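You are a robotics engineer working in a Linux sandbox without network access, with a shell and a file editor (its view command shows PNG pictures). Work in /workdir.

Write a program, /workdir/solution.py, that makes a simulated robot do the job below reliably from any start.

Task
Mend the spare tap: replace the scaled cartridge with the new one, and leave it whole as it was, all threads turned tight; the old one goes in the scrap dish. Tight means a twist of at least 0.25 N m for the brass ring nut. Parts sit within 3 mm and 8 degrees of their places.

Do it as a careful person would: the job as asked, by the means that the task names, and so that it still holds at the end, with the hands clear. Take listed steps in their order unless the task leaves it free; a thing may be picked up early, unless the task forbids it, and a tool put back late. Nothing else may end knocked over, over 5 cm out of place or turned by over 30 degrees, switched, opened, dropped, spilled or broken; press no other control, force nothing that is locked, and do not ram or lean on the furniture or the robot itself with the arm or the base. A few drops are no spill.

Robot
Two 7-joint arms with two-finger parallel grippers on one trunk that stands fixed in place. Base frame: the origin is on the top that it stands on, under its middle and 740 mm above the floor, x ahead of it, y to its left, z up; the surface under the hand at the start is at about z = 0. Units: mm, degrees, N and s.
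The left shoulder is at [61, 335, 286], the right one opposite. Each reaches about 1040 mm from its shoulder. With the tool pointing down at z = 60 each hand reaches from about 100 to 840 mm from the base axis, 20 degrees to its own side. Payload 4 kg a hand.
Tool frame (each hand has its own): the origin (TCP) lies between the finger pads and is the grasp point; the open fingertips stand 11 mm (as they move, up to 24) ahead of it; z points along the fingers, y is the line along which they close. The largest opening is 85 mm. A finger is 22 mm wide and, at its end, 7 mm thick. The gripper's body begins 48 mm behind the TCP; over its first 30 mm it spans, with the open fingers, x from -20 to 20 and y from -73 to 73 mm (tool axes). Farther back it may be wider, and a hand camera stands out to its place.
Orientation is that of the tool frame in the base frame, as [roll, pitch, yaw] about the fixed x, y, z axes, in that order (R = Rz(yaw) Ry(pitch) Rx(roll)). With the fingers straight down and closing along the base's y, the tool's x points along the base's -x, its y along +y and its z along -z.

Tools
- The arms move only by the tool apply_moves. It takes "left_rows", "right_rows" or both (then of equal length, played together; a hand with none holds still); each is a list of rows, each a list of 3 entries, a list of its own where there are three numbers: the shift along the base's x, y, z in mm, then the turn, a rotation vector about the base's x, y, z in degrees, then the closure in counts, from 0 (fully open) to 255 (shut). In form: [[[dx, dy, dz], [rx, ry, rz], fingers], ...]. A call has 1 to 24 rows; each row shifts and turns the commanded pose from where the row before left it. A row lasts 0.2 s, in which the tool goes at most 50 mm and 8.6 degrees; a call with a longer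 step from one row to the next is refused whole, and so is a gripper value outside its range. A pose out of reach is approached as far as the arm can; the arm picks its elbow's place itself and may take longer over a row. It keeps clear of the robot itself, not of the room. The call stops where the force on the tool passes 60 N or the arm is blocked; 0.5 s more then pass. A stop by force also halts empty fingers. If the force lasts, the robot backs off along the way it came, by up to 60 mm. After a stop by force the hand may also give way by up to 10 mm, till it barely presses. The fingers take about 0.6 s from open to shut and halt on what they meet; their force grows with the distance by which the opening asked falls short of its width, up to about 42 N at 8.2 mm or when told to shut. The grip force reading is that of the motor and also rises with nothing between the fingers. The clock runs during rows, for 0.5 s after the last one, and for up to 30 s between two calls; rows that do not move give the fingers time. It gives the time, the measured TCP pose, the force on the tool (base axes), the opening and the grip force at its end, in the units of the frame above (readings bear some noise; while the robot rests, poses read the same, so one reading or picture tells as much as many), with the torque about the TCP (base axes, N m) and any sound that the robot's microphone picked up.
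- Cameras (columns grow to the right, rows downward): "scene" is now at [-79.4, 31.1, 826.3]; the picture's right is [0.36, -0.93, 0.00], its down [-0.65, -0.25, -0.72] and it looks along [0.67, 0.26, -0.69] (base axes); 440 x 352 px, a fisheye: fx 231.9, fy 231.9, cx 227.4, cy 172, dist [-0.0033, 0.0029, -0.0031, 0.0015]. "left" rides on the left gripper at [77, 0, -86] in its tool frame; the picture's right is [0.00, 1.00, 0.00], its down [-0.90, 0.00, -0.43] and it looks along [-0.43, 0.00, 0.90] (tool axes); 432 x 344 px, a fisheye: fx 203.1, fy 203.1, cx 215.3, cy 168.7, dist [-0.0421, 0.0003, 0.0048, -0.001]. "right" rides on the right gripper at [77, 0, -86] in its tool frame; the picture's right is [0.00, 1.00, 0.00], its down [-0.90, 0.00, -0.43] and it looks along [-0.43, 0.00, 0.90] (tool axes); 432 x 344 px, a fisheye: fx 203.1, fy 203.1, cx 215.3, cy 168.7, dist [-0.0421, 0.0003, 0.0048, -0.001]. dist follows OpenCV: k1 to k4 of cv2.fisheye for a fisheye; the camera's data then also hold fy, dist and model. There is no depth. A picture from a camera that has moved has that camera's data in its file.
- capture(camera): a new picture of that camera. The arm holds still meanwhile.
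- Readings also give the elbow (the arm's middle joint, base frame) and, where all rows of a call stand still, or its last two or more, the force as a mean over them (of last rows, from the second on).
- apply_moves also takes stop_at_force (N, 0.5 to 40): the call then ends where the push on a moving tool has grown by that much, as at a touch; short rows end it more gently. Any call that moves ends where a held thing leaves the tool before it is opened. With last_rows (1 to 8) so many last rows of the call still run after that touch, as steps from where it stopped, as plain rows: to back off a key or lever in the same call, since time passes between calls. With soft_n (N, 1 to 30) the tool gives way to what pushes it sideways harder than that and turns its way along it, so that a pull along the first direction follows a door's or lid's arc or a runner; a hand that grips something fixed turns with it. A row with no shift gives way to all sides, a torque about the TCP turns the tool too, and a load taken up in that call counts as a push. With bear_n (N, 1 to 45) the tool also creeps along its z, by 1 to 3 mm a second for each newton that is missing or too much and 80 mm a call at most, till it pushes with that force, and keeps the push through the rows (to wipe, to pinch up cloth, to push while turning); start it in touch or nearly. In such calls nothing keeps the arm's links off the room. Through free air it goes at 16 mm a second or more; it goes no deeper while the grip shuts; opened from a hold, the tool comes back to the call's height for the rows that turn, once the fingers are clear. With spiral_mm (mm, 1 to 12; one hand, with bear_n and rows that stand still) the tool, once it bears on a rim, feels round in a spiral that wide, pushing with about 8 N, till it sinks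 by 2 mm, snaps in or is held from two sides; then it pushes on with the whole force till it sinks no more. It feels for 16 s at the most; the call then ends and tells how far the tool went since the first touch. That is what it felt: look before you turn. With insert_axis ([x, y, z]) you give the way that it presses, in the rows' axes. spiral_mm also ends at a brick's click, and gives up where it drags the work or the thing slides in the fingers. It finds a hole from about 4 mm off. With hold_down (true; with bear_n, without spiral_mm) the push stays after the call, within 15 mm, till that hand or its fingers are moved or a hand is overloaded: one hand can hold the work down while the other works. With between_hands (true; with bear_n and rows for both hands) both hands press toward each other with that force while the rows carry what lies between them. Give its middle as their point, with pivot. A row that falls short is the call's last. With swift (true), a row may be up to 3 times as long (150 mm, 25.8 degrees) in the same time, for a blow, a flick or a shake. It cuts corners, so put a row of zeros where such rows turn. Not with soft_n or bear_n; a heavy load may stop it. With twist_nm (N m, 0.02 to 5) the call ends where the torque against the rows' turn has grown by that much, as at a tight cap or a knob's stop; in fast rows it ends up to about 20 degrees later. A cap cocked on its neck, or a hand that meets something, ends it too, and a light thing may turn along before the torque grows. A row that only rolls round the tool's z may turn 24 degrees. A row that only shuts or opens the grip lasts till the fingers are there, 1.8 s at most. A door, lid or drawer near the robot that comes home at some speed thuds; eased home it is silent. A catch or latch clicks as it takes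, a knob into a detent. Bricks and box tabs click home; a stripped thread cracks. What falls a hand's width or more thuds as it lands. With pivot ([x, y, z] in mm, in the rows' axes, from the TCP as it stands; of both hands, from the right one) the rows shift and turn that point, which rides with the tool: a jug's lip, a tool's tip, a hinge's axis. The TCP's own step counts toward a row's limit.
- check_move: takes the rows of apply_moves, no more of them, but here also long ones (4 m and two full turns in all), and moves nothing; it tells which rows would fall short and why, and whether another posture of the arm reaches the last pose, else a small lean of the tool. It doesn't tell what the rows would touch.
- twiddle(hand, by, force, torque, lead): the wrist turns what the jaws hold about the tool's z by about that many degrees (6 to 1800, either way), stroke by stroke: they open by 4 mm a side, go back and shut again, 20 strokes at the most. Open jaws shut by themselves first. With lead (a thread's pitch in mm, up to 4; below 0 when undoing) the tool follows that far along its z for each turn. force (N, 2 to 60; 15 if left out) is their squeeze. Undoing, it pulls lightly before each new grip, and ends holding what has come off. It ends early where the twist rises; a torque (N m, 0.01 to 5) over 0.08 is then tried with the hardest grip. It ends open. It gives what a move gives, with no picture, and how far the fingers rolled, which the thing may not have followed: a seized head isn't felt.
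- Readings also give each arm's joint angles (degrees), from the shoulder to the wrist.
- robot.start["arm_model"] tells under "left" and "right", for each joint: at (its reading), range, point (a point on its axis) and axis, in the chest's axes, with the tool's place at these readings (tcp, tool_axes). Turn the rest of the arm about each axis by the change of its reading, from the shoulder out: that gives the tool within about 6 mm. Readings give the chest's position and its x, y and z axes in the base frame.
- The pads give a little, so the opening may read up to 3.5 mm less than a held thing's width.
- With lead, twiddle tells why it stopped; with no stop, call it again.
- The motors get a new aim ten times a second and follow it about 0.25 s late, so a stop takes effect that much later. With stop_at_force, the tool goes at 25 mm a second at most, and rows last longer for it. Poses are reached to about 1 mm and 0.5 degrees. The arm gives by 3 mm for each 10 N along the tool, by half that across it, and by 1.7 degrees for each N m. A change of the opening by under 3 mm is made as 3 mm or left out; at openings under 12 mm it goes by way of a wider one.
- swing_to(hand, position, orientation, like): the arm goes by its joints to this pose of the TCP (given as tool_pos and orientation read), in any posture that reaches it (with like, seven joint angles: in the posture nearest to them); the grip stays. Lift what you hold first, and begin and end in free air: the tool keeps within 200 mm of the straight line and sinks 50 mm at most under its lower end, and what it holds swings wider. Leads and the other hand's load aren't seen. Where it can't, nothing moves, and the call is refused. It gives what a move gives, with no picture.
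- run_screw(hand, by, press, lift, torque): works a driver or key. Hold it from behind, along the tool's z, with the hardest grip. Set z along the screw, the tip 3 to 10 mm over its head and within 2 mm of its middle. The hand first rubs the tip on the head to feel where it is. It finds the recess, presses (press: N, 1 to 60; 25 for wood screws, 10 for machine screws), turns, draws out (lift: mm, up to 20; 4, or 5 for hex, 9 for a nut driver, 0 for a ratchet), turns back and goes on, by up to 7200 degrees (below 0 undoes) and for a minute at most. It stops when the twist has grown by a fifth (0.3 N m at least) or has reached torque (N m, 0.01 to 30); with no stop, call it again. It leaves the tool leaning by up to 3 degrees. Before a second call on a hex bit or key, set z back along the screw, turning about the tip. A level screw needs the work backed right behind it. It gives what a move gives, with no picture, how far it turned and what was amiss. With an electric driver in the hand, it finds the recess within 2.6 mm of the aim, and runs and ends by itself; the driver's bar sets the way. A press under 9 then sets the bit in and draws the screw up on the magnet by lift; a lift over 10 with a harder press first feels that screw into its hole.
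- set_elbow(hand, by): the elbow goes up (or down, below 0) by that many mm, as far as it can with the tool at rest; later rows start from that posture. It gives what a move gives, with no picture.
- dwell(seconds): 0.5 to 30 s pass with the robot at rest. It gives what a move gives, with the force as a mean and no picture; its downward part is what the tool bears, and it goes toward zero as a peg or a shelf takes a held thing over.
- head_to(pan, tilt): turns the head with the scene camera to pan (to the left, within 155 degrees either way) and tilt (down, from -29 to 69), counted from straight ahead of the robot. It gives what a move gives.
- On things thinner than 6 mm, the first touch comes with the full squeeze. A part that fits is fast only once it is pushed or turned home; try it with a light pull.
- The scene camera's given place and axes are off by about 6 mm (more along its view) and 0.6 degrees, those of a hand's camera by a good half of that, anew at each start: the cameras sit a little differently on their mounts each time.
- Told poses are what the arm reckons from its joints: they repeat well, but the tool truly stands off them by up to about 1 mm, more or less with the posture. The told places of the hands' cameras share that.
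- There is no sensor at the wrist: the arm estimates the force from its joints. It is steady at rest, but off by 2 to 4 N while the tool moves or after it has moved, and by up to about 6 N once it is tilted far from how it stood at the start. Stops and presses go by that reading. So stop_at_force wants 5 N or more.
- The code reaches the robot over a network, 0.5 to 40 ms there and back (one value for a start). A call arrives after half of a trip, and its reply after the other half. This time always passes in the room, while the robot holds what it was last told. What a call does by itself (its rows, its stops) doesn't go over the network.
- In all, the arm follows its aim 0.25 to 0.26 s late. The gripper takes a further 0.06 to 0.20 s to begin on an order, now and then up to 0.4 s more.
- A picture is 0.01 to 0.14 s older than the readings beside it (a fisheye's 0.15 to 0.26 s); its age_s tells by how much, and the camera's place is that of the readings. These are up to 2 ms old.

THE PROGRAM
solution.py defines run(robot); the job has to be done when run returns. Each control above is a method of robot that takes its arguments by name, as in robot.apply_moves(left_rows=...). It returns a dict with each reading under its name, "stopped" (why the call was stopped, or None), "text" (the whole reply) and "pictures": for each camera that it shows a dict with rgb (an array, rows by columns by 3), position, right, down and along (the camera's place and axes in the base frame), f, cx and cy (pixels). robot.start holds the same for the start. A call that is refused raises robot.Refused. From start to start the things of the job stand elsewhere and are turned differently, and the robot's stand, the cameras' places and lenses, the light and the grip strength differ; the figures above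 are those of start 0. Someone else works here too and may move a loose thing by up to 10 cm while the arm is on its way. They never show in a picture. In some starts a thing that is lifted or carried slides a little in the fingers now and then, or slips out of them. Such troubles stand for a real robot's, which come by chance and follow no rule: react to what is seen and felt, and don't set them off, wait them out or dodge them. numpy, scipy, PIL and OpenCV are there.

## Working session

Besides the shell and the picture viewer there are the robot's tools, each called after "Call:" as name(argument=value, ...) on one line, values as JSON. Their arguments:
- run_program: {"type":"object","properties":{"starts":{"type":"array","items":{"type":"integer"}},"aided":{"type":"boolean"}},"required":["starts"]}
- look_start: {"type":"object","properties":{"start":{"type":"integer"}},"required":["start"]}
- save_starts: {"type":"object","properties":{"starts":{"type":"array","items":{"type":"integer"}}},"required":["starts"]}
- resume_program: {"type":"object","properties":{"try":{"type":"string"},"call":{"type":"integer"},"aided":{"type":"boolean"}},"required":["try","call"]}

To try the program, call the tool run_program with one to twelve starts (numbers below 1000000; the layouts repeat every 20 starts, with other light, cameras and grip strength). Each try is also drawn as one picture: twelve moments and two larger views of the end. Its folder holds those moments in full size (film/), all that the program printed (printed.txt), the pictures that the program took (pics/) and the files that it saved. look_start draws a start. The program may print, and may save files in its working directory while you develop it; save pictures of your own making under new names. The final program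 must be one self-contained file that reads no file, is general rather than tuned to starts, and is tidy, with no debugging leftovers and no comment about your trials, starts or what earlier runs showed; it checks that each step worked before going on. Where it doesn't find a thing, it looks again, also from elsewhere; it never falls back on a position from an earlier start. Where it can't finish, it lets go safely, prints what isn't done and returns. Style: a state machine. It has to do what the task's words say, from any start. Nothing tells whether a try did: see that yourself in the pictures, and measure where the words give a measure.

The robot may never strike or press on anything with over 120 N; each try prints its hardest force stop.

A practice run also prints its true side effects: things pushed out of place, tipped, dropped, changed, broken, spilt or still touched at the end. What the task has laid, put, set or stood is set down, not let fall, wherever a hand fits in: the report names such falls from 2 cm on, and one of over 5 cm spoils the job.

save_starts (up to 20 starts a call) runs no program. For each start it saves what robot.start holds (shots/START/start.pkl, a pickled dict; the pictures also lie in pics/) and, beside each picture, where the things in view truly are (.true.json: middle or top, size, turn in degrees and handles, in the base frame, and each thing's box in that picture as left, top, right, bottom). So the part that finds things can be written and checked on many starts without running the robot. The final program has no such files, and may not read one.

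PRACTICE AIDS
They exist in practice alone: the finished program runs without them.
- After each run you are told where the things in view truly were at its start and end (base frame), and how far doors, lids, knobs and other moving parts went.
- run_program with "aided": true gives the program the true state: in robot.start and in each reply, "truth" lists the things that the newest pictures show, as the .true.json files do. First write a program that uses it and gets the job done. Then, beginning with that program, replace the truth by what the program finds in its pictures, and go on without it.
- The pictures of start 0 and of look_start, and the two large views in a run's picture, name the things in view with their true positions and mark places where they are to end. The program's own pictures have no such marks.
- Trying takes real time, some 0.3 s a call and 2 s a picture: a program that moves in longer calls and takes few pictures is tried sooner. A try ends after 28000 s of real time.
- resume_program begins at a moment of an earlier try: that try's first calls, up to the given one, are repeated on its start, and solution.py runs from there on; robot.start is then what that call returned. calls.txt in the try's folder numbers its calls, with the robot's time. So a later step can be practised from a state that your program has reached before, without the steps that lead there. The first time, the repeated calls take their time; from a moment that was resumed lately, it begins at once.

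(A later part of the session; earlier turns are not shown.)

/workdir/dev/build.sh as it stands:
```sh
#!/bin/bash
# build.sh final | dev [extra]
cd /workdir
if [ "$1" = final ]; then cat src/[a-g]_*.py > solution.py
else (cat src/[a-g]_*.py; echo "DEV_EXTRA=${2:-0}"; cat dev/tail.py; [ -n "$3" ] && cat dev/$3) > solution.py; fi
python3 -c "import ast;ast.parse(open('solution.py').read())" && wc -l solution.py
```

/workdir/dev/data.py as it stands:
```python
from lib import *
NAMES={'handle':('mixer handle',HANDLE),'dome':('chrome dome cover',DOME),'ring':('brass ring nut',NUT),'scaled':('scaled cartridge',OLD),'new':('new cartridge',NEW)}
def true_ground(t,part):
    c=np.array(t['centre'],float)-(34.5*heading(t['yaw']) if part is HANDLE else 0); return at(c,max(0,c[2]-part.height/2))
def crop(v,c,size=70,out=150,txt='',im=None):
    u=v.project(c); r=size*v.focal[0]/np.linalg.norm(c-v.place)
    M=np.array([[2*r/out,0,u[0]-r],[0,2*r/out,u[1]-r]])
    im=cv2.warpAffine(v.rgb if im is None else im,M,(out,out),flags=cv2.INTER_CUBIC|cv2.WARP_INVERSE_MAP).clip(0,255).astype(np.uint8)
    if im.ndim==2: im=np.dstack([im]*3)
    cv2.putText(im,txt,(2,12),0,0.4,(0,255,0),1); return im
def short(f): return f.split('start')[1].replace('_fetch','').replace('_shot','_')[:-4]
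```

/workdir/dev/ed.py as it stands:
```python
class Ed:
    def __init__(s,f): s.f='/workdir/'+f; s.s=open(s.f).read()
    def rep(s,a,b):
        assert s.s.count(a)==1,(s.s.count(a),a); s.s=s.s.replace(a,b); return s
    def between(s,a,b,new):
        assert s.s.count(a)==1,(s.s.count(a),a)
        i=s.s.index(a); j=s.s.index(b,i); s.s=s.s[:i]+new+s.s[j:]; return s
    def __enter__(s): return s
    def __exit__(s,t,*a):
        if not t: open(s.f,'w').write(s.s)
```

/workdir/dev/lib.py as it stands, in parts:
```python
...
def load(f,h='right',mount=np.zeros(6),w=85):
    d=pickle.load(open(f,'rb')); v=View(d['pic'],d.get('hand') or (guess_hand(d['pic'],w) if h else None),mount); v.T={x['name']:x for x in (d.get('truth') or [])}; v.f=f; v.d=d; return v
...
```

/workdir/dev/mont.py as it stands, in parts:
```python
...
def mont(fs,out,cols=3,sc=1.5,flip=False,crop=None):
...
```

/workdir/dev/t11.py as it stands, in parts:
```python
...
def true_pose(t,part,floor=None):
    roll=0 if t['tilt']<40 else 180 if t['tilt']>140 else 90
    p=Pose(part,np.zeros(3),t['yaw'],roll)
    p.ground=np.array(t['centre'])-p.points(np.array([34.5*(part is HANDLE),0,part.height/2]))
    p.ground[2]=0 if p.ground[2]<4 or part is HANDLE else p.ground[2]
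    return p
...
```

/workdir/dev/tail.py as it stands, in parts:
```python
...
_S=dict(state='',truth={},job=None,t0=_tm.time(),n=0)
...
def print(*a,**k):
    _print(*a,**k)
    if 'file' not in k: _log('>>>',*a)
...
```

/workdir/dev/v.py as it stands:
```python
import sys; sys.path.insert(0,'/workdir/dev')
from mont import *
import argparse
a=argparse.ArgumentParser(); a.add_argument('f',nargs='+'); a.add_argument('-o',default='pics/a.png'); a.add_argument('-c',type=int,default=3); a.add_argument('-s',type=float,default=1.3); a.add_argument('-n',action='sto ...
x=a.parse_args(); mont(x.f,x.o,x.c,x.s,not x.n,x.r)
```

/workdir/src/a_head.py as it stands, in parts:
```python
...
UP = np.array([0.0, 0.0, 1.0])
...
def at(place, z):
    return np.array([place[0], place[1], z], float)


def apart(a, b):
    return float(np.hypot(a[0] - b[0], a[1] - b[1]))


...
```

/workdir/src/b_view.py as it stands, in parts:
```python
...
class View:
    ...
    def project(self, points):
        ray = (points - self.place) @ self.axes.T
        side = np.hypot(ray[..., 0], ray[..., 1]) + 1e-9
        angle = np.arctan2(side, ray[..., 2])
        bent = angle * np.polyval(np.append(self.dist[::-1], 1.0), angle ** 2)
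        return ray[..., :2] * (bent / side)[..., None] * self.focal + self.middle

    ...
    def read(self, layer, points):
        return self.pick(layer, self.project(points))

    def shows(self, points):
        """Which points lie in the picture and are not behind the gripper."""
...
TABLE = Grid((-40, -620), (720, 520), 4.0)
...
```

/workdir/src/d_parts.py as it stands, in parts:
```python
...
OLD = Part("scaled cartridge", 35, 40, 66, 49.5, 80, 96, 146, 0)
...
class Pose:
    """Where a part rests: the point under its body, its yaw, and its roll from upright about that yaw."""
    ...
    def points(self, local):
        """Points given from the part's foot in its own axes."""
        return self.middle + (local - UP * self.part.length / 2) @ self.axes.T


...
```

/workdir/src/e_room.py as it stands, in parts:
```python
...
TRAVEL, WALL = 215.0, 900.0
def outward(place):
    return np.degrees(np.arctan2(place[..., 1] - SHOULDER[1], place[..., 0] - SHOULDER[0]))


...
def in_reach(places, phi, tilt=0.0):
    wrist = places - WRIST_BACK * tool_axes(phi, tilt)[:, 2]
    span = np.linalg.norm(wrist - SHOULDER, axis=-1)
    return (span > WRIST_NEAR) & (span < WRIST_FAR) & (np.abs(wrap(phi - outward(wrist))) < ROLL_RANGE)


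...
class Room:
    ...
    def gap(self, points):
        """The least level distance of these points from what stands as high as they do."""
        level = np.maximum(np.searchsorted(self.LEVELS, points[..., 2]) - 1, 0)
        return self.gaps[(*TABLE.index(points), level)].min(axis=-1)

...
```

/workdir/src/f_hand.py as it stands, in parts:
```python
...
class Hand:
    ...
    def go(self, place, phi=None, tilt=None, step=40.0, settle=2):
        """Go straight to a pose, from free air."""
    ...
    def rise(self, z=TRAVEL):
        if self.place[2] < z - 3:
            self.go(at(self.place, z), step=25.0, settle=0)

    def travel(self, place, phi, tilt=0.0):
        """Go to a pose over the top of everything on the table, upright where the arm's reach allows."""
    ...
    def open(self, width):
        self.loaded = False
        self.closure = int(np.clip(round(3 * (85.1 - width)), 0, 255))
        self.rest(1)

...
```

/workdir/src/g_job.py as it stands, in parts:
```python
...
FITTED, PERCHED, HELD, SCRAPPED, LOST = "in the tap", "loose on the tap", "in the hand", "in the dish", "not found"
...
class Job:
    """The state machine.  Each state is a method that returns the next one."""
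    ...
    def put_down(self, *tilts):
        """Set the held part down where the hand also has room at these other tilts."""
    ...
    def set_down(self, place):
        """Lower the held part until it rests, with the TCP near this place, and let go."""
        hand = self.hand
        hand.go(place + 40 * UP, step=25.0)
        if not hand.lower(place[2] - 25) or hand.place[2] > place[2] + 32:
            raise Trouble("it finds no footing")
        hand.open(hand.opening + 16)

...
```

```bash
cd /workdir && rm -f pics/a.png; R=runs/025_start112; python3 dev/v.py -c 3 -s 1.4 $R/v221* $R/v223* $R/v225* $R/v246* $R/v250* $R/v212*; cat dev/mont.py; cat dev/t11.py; ls runs/025_start112 | head -30
```

```text
import sys,glob,pickle,numpy as np,cv2
def load(f):
    if f.endswith('.pkl'):
        d=pickle.load(open(f,'rb')); return d['pic']['rgb'] if 'pic' in d else d['rgb']
    return cv2.imread(f)[:,:,::-1]
def mont(fs,out,cols=3,sc=1.5,flip=False,crop=None):
    ims=[]
    for f in fs:
        im=load(f) if isinstance(f,str) else f
        if crop: im=im[crop[1]:crop[3],crop[0]:crop[2]]
        if flip: im=im[::-1,::-1]
        im=cv2.resize(np.ascontiguousarray(im),None,fx=sc,fy=sc,interpolation=cv2.INTER_CUBIC)
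        if isinstance(f,str): cv2.putText(im,f.split('/')[-1][:28],(3,14),0,0.5,(255,255,0),1)
        ims.append(im)
    h=max(i.shape[0] for i in ims); w=max(i.shape[1] for i in ims)
    rows=(len(ims)+cols-1)//cols
    M=np.zeros((h*rows,w*cols,3),np.uint8)
    for i,im in enumerate(ims): M[(i//cols)*h:(i//cols)*h+im.shape[0],(i%cols)*w:(i%cols)*w+im.shape[1]]=im
    cv2.imwrite(out,M[:,:,::-1])
from data import *
_T={}
def table_of(r):
    if r not in _T:
        s=int(r.split('start')[1])
        st=pickle.load(open(r+'/start.pkl','rb')) if os.path.exists(r+'/start.pkl') else start(s) if s<20 else None
        V=[View(st['pictures']['scene'])]+[View(st['pictures'][h],hand_of(st,h)) for h in('left','right')] if st else []
        _T[r]=Table(V+[load(f) for f in sorted(glob.glob(r+'/v*survey*.pkl'))+sorted(glob.glob(r+'/v*calib*.pkl'))[-5:]])
    return _T[r]
def context(v,d,key):
    hidden=np.zeros(TABLE.xy.shape[:2],bool); P=TABLE.points(20)
    if d['tap']: hidden|=Tap(*d['tap']).hides(v.place,P)
    return hidden
def find_part(*a):
    Q=find_poses(*a); 
    if Q: Q[0].next=next((q.score for q in Q if q.roll!=Q[0].roll or apart(q.ground,Q[0].ground)>15),0)
    return Q[0] if Q else None
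def true_pose(t,part,floor=None):
    roll=0 if t['tilt']<40 else 180 if t['tilt']>140 else 90
    p=Pose(part,np.zeros(3),t['yaw'],roll)
    p.ground=np.array(t['centre'])-p.points(np.array([34.5*(part is HANDLE),0,part.height/2]))
    p.ground[2]=0 if p.ground[2]<4 or part is HANDLE else p.ground[2]
    return p
def cases():
    for r in sorted(glob.glob('runs/020_start*'))+['runs/017_start1']+sorted(glob.glob('runs/02[2-9]_start*'))+sorted(glob.glob('runs/0[3-9]?_start*')):
        for f in sorted(glob.glob(r+'/v*fetch*.pkl')+glob.glob(r+'/v*shot*.pkl')):
            if FILTER and not any(k in f for k in FILTER): continue
            d=pickle.load(open(f,'rb'))
            if d['load']: continue
            key=f.split('_')[-1][:-4]; name,part=NAMES[key]; t={x['name']:x for x in d['truth'] or []}.get(name)
            if r>'runs/023':
                if not t: continue
                p=true_pose(t,part)
            elif 'where' in d:
                w=d['where'][part.name]
                if isinstance(w,str): continue
                p=Pose(part,np.array(w[0]),w[1],w[2])
                if t:
                    if part is HANDLE: p.yaw=t['yaw']
                    p.ground[:2]+=(t['centre']-p.points(np.array([34.5*(part is HANDLE),0,part.height/2])))[:2]
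            elif t: p=Pose(part,true_ground(t,part),t['yaw'],0)
            else: continue
            yield f,d,p,bool(t)
FILTER=[]
if __name__=='__main__':
    res=[]; FILTER=sys.argv[1:]
    for f,d,p,sure in cases():
        v=load(f,mount=d['mount']); t0=time.time(); r=os.path.dirname(f)
        q=find_part(v,p.part,context(v,d,0),TABLE.disc(p.ground,130),table_of(r).floor if r>'runs/02' else np.full(TABLE.xy.shape[:2],p.ground[2]))
        e=q and (q.ground-p.ground)[:2]@np.array([v.hand[1][:2,0],v.hand[1][:2,1]]).T
        res.append((f,p,q,e,v.hand[0][2],time.time()-t0,sure))
    for part in (HANDLE,DOME,NUT,OLD,NEW):
      for roll in (0,90,180,270):
        for lo,hi in ((250,500),(150,250),(55,150),(0,55)):
            R=[r for r in res if r[1].part is part and r[1].roll==roll and lo<=r[4]<hi]
            if not R: continue
            ok=[r for r in R if r[2] and r[2].roll==roll and np.linalg.norm(r[3])<10]
            E=np.array([r[3] for r in ok]).reshape(-1,2); Y=np.array([wrap(r[2].yaw-r[1].yaw) for r in ok]) if part is HANDLE or roll==90 else np.zeros(1)
            print(part.name[:6],roll,'z',lo,f'{len(ok)}/{len(R)}',*((E.mean(0).round(1),np.abs(E).max(0).round(1),'yaw',np.abs(Y).max().round(),'dz',max(abs(r[2].ground[2]-r[1].ground[2]) for r in ok).round(),'sc',round(min(r[2].score for r in ok),2),round(np.median([r[2].score for r in ok]),2),'lead',round(min(r[2].score-r[2].next for r in ok),2)) if ok else ()),[(r[0][5:8]+':'+short(r[0]).split('_')[0],r[2] and (int(r[2].roll),int(np.linalg.norm(r[3])),round(r[2].score,2))) for r in R if not any(r is o for o in ok)][:4])
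calls.txt
film
film.png
log.txt
pics
printed.txt
solution.py
start.pkl
v003_survey_.pkl
v005_survey_.pkl
v007_survey_.pkl
v009_survey_.pkl
v011_calibrate_.pkl
v013_calibrate_.pkl
v015_calibrate_.pkl
v017_calibrate_.pkl
v019_calibrate_.pkl
v022_search_new.pkl
v024_search_new.pkl
v027_take_off_handle.pkl
v029_take_off_handle.pkl
v031_take_off_handle.pkl
v042_search_handle.pkl
v044_search_handle.pkl
v046_search_handle.pkl
v048_search_handle.pkl
v051_pick_off_handle.pkl
v053_pick_off_handle.pkl
v074_search_handle.pkl
v076_search_handle.pkl
```

View /workdir/pics/a.png

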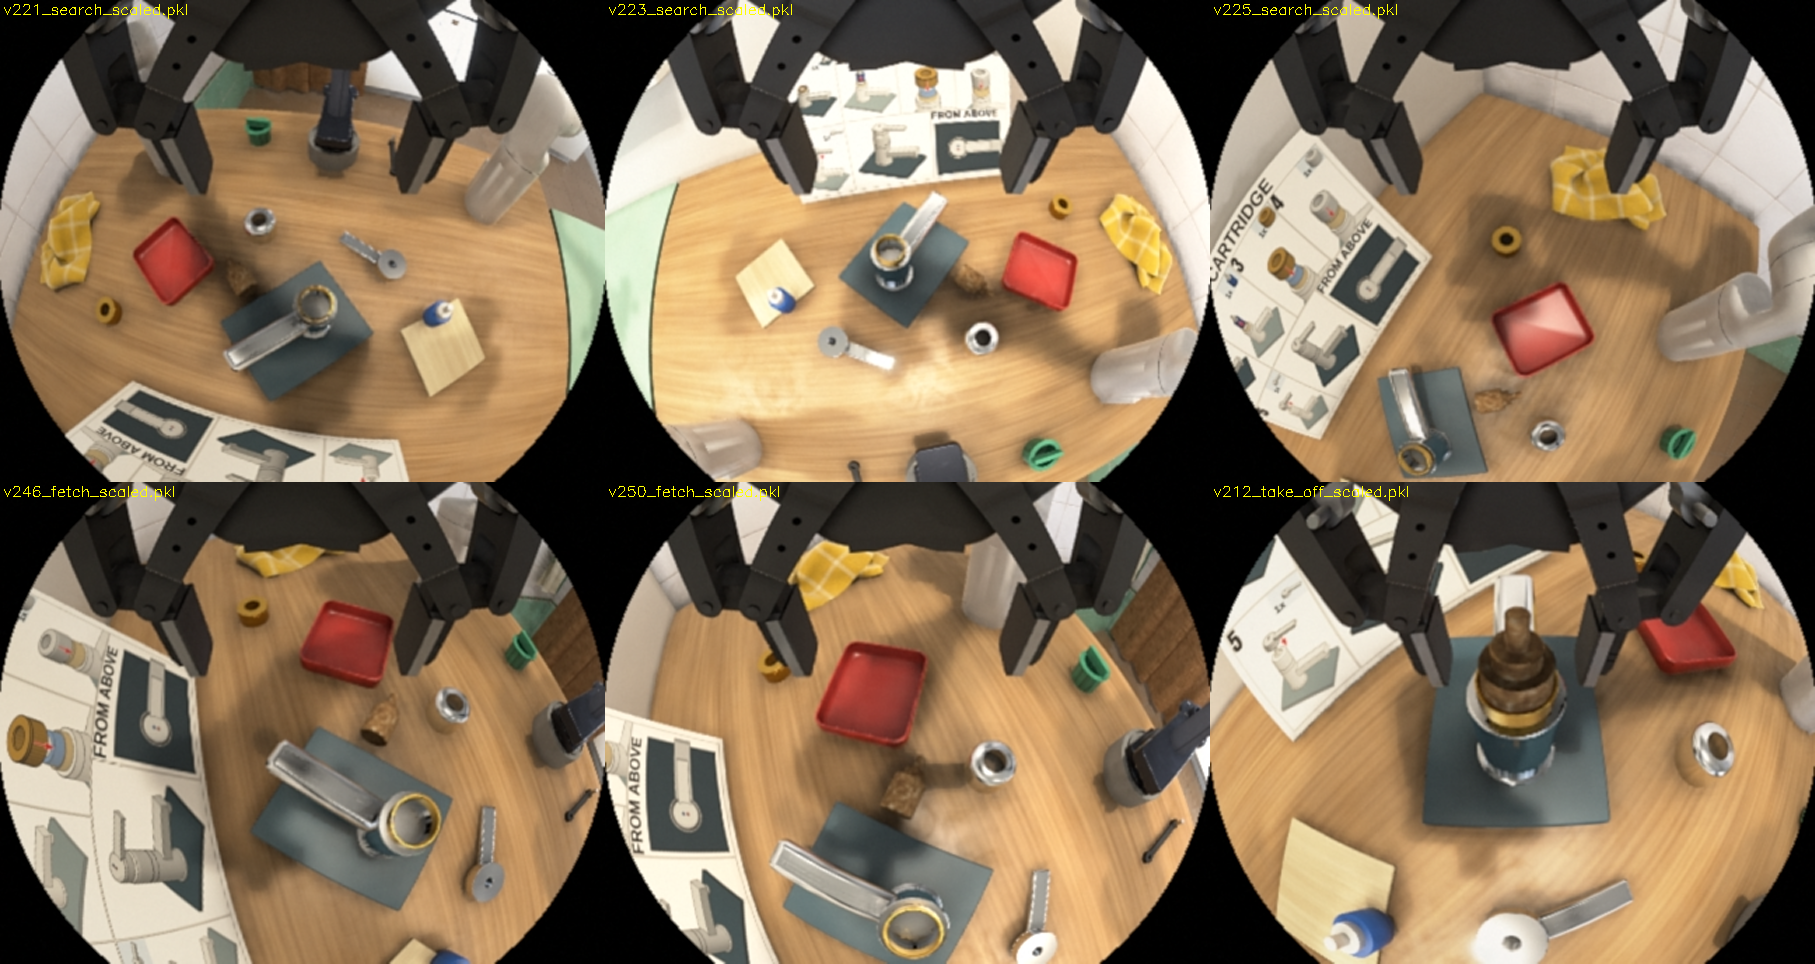

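```bash
cd /workdir && cat dev/data.py; cat dev/t16.py; nproc; python3 -c "import torch" ; python3 -c "import sklearn"
```

```text
from lib import *
NAMES={'handle':('mixer handle',HANDLE),'dome':('chrome dome cover',DOME),'ring':('brass ring nut',NUT),'scaled':('scaled cartridge',OLD),'new':('new cartridge',NEW)}
def true_ground(t,part):
    c=np.array(t['centre'],float)-(34.5*heading(t['yaw']) if part is HANDLE else 0); return at(c,max(0,c[2]-part.height/2))
def crop(v,c,size=70,out=150,txt='',im=None):
    u=v.project(c); r=size*v.focal[0]/np.linalg.norm(c-v.place)
    M=np.array([[2*r/out,0,u[0]-r],[0,2*r/out,u[1]-r]])
    im=cv2.warpAffine(v.rgb if im is None else im,M,(out,out),flags=cv2.INTER_CUBIC|cv2.WARP_INVERSE_MAP).clip(0,255).astype(np.uint8)
    if im.ndim==2: im=np.dstack([im]*3)
    cv2.putText(im,txt,(2,12),0,0.4,(0,255,0),1); return im
def short(f): return f.split('start')[1].replace('_fetch','').replace('_shot','_')[:-4]
from data import *
ims=[]
fs=sys.argv[2:]
for f in fs:
    d=pickle.load(open(f,'rb')); v=load(f,mount=d['mount']); name,part=NAMES[f.split('_')[-1][:-4]]; t=v.T.get(name)
    if not t: continue
    c=np.array(t['centre'],float)
    ims+=[crop(v,c,60,140,short(f))]+[crop(v,c,60,140,l,im=np.float32(eval(l,dict(vars(v),mottled=v.mottled,np=np,ramp=ramp))*255)) for l in sys.argv[1].split(';')]
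mont(ims,'pics/a.png',12 if 12%(1+len(sys.argv[1].split(';')))==0 else 10,1)
2Traceback (most recent call last):
  File "<string>", line 1, in <module>
    import torch
ModuleNotFoundError: No module named 'torch'
Traceback (most recent call last):
  File "<string>", line 1, in <module>
    import sklearn
ModuleNotFoundError: No module named 'sklearn'
```

```bash
cd /workdir && cat > dev/t18.py <<'E'
from t11 import *
def old_cases():
    for f in sorted(glob.glob('runs/02*/v*.pkl')+glob.glob('runs/0[3-9]*/v*.pkl')):
        if not any(k in f for k in ('scaled','shot')): continue
        d=pickle.load(open(f,'rb'))
        t={x['name']:x for x in d['truth'] or []}.get('scaled cartridge')
        if not t or d['load'] or t['centre'][2]>50: continue
        D={x['name']:x for x in d['truth'] or [] if 'centre' in x}.get('scrap dish')
        yield f,d,true_pose(t,OLD),D and apart(D['centre'],t['centre'])<50
if __name__=='__main__':
    C=Counter()
    for f,d,p,dish in old_cases(): C[f.split('/')[1],bool(dish),p.roll]+=1
    print(C)
E
cd /workdir && python3 dev/t18.py
```

```text
Counter({('025_start109', False, 90): 76, ('025_start11', False, 90): 74, ('025_start112', False, 90): 74, ('022_start1', False, 90): 6, ('022_start1', False, 0): 3, ('025_start101', True, 0): 1})
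```

```bash
cd /workdir && cat > dev/t19.py <<'E'
from t18 import *
ims=[]
by={}
for f,d,p,dish in old_cases():
    if not dish: by.setdefault(f.split('/')[1],[]).append((f,d,p))
for r,L in by.items():
    L=sorted(L,key=lambda x:np.linalg.norm(x[1]['pic']['position']-x[2].ground))
    for f,d,p in [L[int(i)] for i in np.linspace(0,len(L)*.6,3)]:
        v=load(f,mount=d['mount']); c=p.middle
        ims+=[crop(v,c,70,190,short(f)),crop(v,c,70,190,'ruddy',im=np.float32((v.ruddy-.26)*600+128)),crop(v,c,70,190,'sallow',im=np.float32((v.sallow-.36)*600+128))]
mont(ims,'pics/a.png',9,1)
E
rm -f pics/a.png; python3 dev/t19.py
```

```text
(no output)
```

View /workdir/pics/a.png

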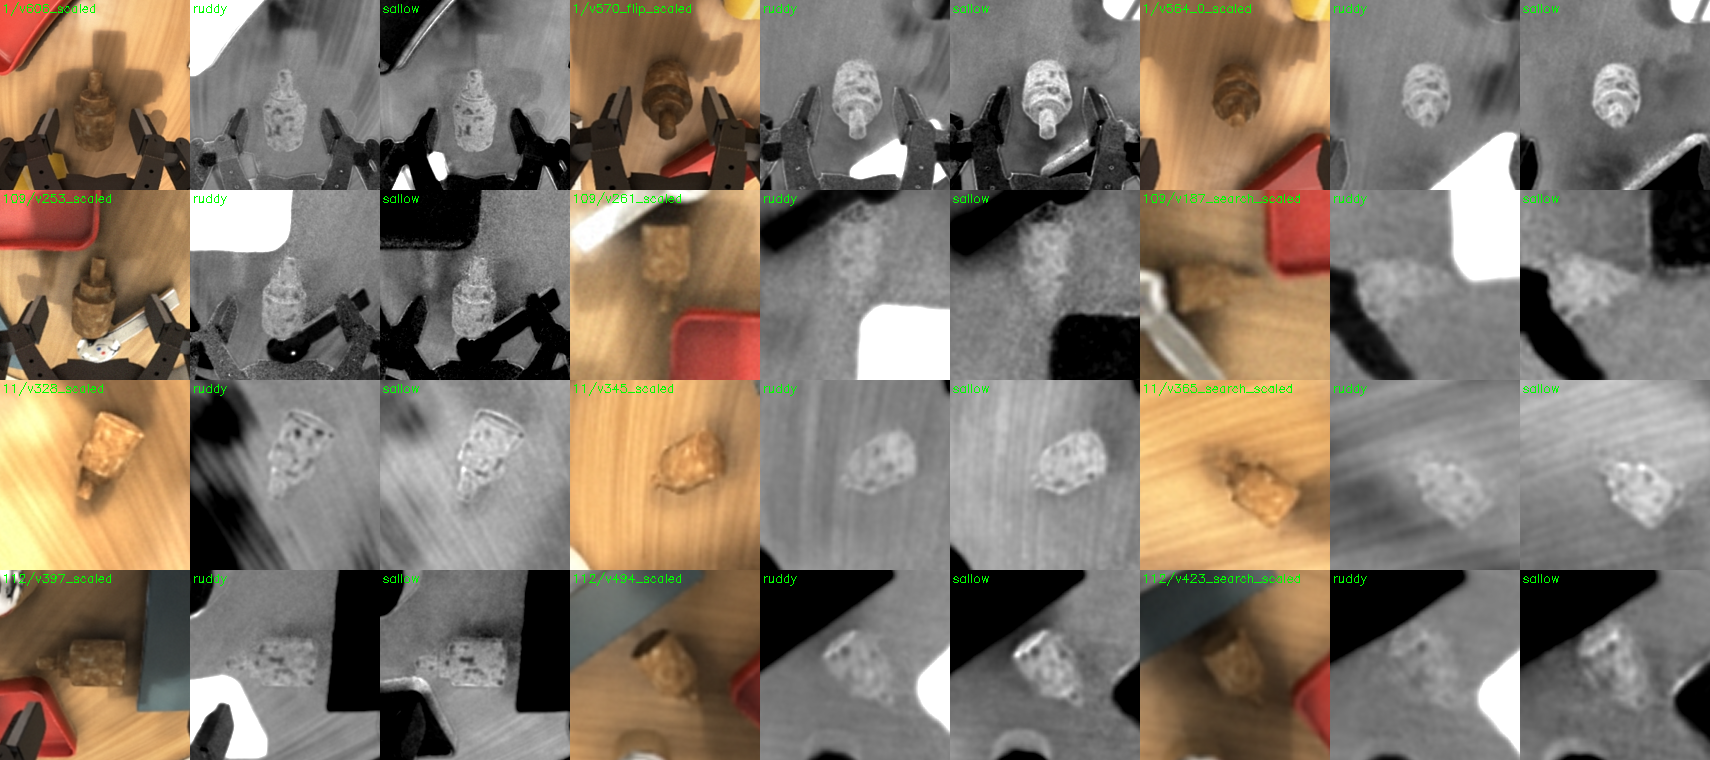

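```bash
cd /workdir && cat > dev/t20.py <<'E'
from t11 import *
rng=np.random.default_rng(0)
out={}
for f in sorted(glob.glob('runs/02*/v*scaled*.pkl')):
    d=pickle.load(open(f,'rb'))
    t={x['name']:x for x in d['truth'] or []}.get('scaled cartridge')
    if not t or d['load']: continue
    r=f.split('/')[1]
    kind='tap' if t['centre'][2]>80 else 'table' if t['centre'][2]<19 or 32<t['centre'][2]<35 else 'dish'
    if len(out.get((r,kind),[]))>=10: continue
    v=load(f,mount=d['mount'])
    c=np.array(t['centre'],float)+(UP*5 if kind=='tap' else 0)
    P=c+rng.uniform(-7,7,(200,3))
    if not v.shows(P).all(): continue
    w=(v.wood>.9)
    sat=v.ruddy+v.sallow
    out.setdefault((r,kind),[]).append([np.median(v.read(v.ruddy,P)),np.median(v.read(v.sallow,P)),np.median(v.read(v.light,P)),*np.percentile(v.read(sat,P),[15,50,85]),*np.percentile(sat[w],[50,75,90,97])])
for k,L in out.items():
    if k[1]!='dish': print(k,len(L),np.median(L,0).round(2), 'min',np.min(np.array(L)[:,4]-np.array(L)[:,7]).round(2))
E
python3 dev/t20.py
```

```text
('020_start0', 'tap') 3 [ 0.32  0.42 75.23  0.69  0.75  0.8   0.62  0.65  0.67  0.71] min 0.07
('020_start13', 'tap') 3 [ 0.31  0.43 65.76  0.7   0.74  0.82  0.62  0.65  0.68  0.72] min 0.04
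('020_start16', 'tap') 3 [  0.38   0.51 129.08   0.83   0.88   0.94   0.62   0.67   0.73   0.8 ] min 0.19
('020_start18', 'tap') 3 [  0.23   0.3  132.24   0.49   0.53   0.55   0.59   0.69   0.74   0.77] min -0.18
('020_start2', 'tap') 3 [ 0.31  0.44 70.6   0.7   0.75  0.79  0.62  0.65  0.68  0.72] min 0.04
('020_start27', 'tap') 3 [ 0.31  0.41 72.77  0.66  0.71  0.8   0.62  0.65  0.68  0.72] min 0.05
('020_start3', 'tap') 3 [  0.32   0.4  104.31   0.68   0.71   0.74   0.6    0.65   0.68   0.72] min 0.06
('020_start34', 'tap') 3 [ 0.3   0.39 80.67  0.65  0.69  0.72  0.62  0.65  0.67  0.7 ] min 0.02
('020_start5', 'tap') 3 [ 0.3   0.4  62.1   0.65  0.7   0.77  0.63  0.66  0.69  0.72] min -0.01
('020_start8', 'tap') 3 [ 0.32  0.44 63.92  0.71  0.75  0.83  0.6   0.64  0.66  0.72] min 0.11
('022_start1', 'table') 9 [ 0.31  0.42 78.68  0.67  0.74  0.79  0.61  0.65  0.7   0.74] min 0.06
('023_start0', 'tap') 3 [ 0.34  0.48 48.87  0.75  0.83  0.88  0.61  0.65  0.68  0.71] min 0.14
('023_start11', 'tap') 3 [  0.35   0.47 122.77   0.76   0.82   0.87   0.61   0.65   0.69   0.74] min 0.16
('023_start18', 'tap') 3 [  0.21   0.29 120.39   0.46   0.5    0.52   0.59   0.68   0.74   0.77] min -0.19
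('023_start4', 'tap') 3 [ 0.35  0.45 56.25  0.73  0.79  0.85  0.61  0.66  0.69  0.73] min 0.13
('024_start101', 'tap') 10 [ 0.3   0.61 83.77  0.62  0.91  1.15  0.6   0.64  0.67  0.69] min 0.07
('024_start105', 'tap') 3 [ 0.32  0.43 86.86  0.71  0.76  0.79  0.61  0.65  0.69  0.74] min 0.1
('024_start106', 'tap') 3 [ 0.31  0.44 74.05  0.7   0.75  0.81  0.62  0.65  0.67  0.71] min 0.04
('024_start107', 'tap') 3 [ 0.32  0.44 64.97  0.71  0.76  0.8   0.62  0.65  0.68  0.72] min 0.1
('024_start109', 'tap') 10 [  0.3    0.41 106.91   0.66   0.72   0.77   0.62   0.64   0.67   0.69] min 0.05
('024_start110', 'tap') 3 [ 0.32  0.44 54.52  0.72  0.77  0.81  0.62  0.65  0.69  0.74] min 0.11
('024_start111', 'tap') 3 [ 0.31  0.43 81.93  0.7   0.75  0.79  0.61  0.64  0.67  0.7 ] min 0.1
('024_start112', 'tap') 3 [ 0.29  0.39 64.91  0.59  0.69  0.73  0.61  0.65  0.67  0.7 ] min 0.01
('024_start114', 'tap') 3 [ 0.34  0.44 48.2   0.72  0.79  0.87  0.6   0.64  0.67  0.72] min 0.1
('024_start115', 'tap') 7 [  0.27   0.36 129.12   0.6    0.63   0.68   0.61   0.64   0.67   0.7 ] min -0.04
('024_start117', 'tap') 3 [ 0.32  0.41 72.34  0.68  0.73  0.79  0.62  0.66  0.69  0.72] min 0.07
('024_start119', 'tap') 3 [ 0.3   0.4  68.36  0.67  0.7   0.75  0.61  0.65  0.67  0.7 ] min 0.05
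('025_start101', 'tap') 9 [ 0.3   0.4  94.04  0.65  0.69  0.76  0.6   0.64  0.67  0.69] min 0.03
('025_start109', 'tap') 3 [ 0.3   0.41 85.68  0.66  0.71  0.76  0.62  0.64  0.66  0.7 ] min 0.06
('025_start109', 'table') 10 [  0.3    0.43 144.44   0.7    0.72   0.75   0.61   0.64   0.67   0.7 ] min 0.06
('025_start11', 'tap') 3 [  0.35   0.47 121.05   0.75   0.82   0.88   0.61   0.65   0.69   0.74] min 0.16
('025_start11', 'table') 10 [  0.32   0.45 157.84   0.73   0.77   0.8    0.62   0.65   0.68   0.72] min 0.05
('025_start112', 'tap') 3 [ 0.29  0.39 57.96  0.64  0.68  0.72  0.62  0.65  0.68  0.7 ] min 0.01
('025_start112', 'table') 10 [  0.3    0.42 103.87   0.69   0.72   0.74   0.62   0.65   0.67   0.7 ] min -0.03
```

```bash
cd /workdir && cat > dev/x4.py <<'E'

_rng=np.random.default_rng(); _S['drops']=0
_scrap=Job.scrap; _sight=Job.sightings
def _scrap2(self):
    h=self.hand
    _S['state']='drop:scaled'
    if _S['drops']>=5:
        self.put_down(); h.rise(); return None
    _S['drops']+=1
    room=self.room()
    spots=TABLE.points(0)[::3,::3].reshape(-1,3)
    ok=(room.gap(spots[:,None])>35)&in_reach(spots+40*UP,0)&in_reach(spots+215*UP,0)&(np.linalg.norm(spots-self.tap.place,axis=1)<300)&(room.gap(spots[:,None]+150*UP)>80)
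    spot=_rng.choice(spots[ok]); phi=outward(spot)+_rng.uniform(-60,60)
    h.travel(at(spot,TRAVEL),phi)
    if _rng.random()<.75:
        h.go(at(spot,110),tilt=float(_rng.choice([-25,25])) if in_reach(at(spot,110),phi,25) and in_reach(at(spot,110),phi,-25) else 0.0)
        h.open(85)
    else: self.set_down(spot+self.held.hold*UP)
    h.rise()
    self.where[OLD]=LOST
    return self.choose
_scrap2.__name__='scrap'
Job.scrap=_scrap2
def _sight2(self,view,within,clear=None):
    if self.part is not OLD: return _sight(self,view,within,clear)
    t=_S['truth'].get('scaled cartridge')
    if not t: return []
    p=Pose(OLD,np.zeros(3),t['yaw'],0 if t['tilt']<40 else 90,0.5)
    p.ground=np.array(t['centre'])-p.points(np.array([0,0,33.])); p.ground[2]=0 if p.ground[2]<3 else p.ground[2]
    return [p]
Job.sightings=_sight2
E
dev/build.sh dev 0 x4.py; grep -n "yaw" dev/lib.py | head; python3 - <<'E'
import sys; sys.path.insert(0,'/workdir/dev')
from t18 import *
f='runs/025_start112/v397_fetch_scaled.pkl'
d=pickle.load(open(f,'rb')); print([x for x in d['truth'] if 'scaled' in x['name']])
for f in ['runs/025_start112/v397_fetch_scaled.pkl','runs/025_start109/v253_fetch_scaled.pkl','runs/025_start11/v328_fetch_scaled.pkl']:
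    d=pickle.load(open(f,'rb')); t=[x for x in d['truth'] if 'scaled' in x['name']][0]; p=true_pose(t,OLD); v=load(f,mount=d['mount'])
    print(v.project(p.points(np.array([[0,0,0.],[0,0,66]])))-v.project(p.middle))
E
```

```text
1550 solution.py
13:    t=T['spare mixer tap']; u=heading(t['yaw']); c=[at(t['centre'],0)-35*u]
14:    return Tap(np.mean(c,0),t['yaw'])
[{'name': 'scaled cartridge', 'centre': [286.0, -111.0, 17.0], 'size': [35.0, 35.0, 66.0], 'yaw': -46.0, 'tilt': 90, 'foot_top_z': [-7.0, 42.0]}]
[[ 24.88   0.26]
 [-54.03  -0.7 ]]
[[  4.71 -33.86]
 [ -8.06  57.18]]
[[ -6.38  12.12]
 [ 16.18 -29.54]]
```

```bash
cd /workdir && python3 - <<'E'
import sys; sys.path.insert(0,'dev')
from ed import Ed
with Ed('dev/x4.py') as e:
    e.rep("p.ground=np.array(t['centre'])-p.points(np.array([0,0,33.])); p.ground[2]=0 if p.ground[2]<3 else p.ground[2]","p.ground=np.array(t['centre'])-UP*(17.5 if p.roll else 33); p.ground[2]=0 if p.ground[2]<3 else p.ground[2]")
E
dev/build.sh dev 0 x4.py
```

```text
1550 solution.py
```

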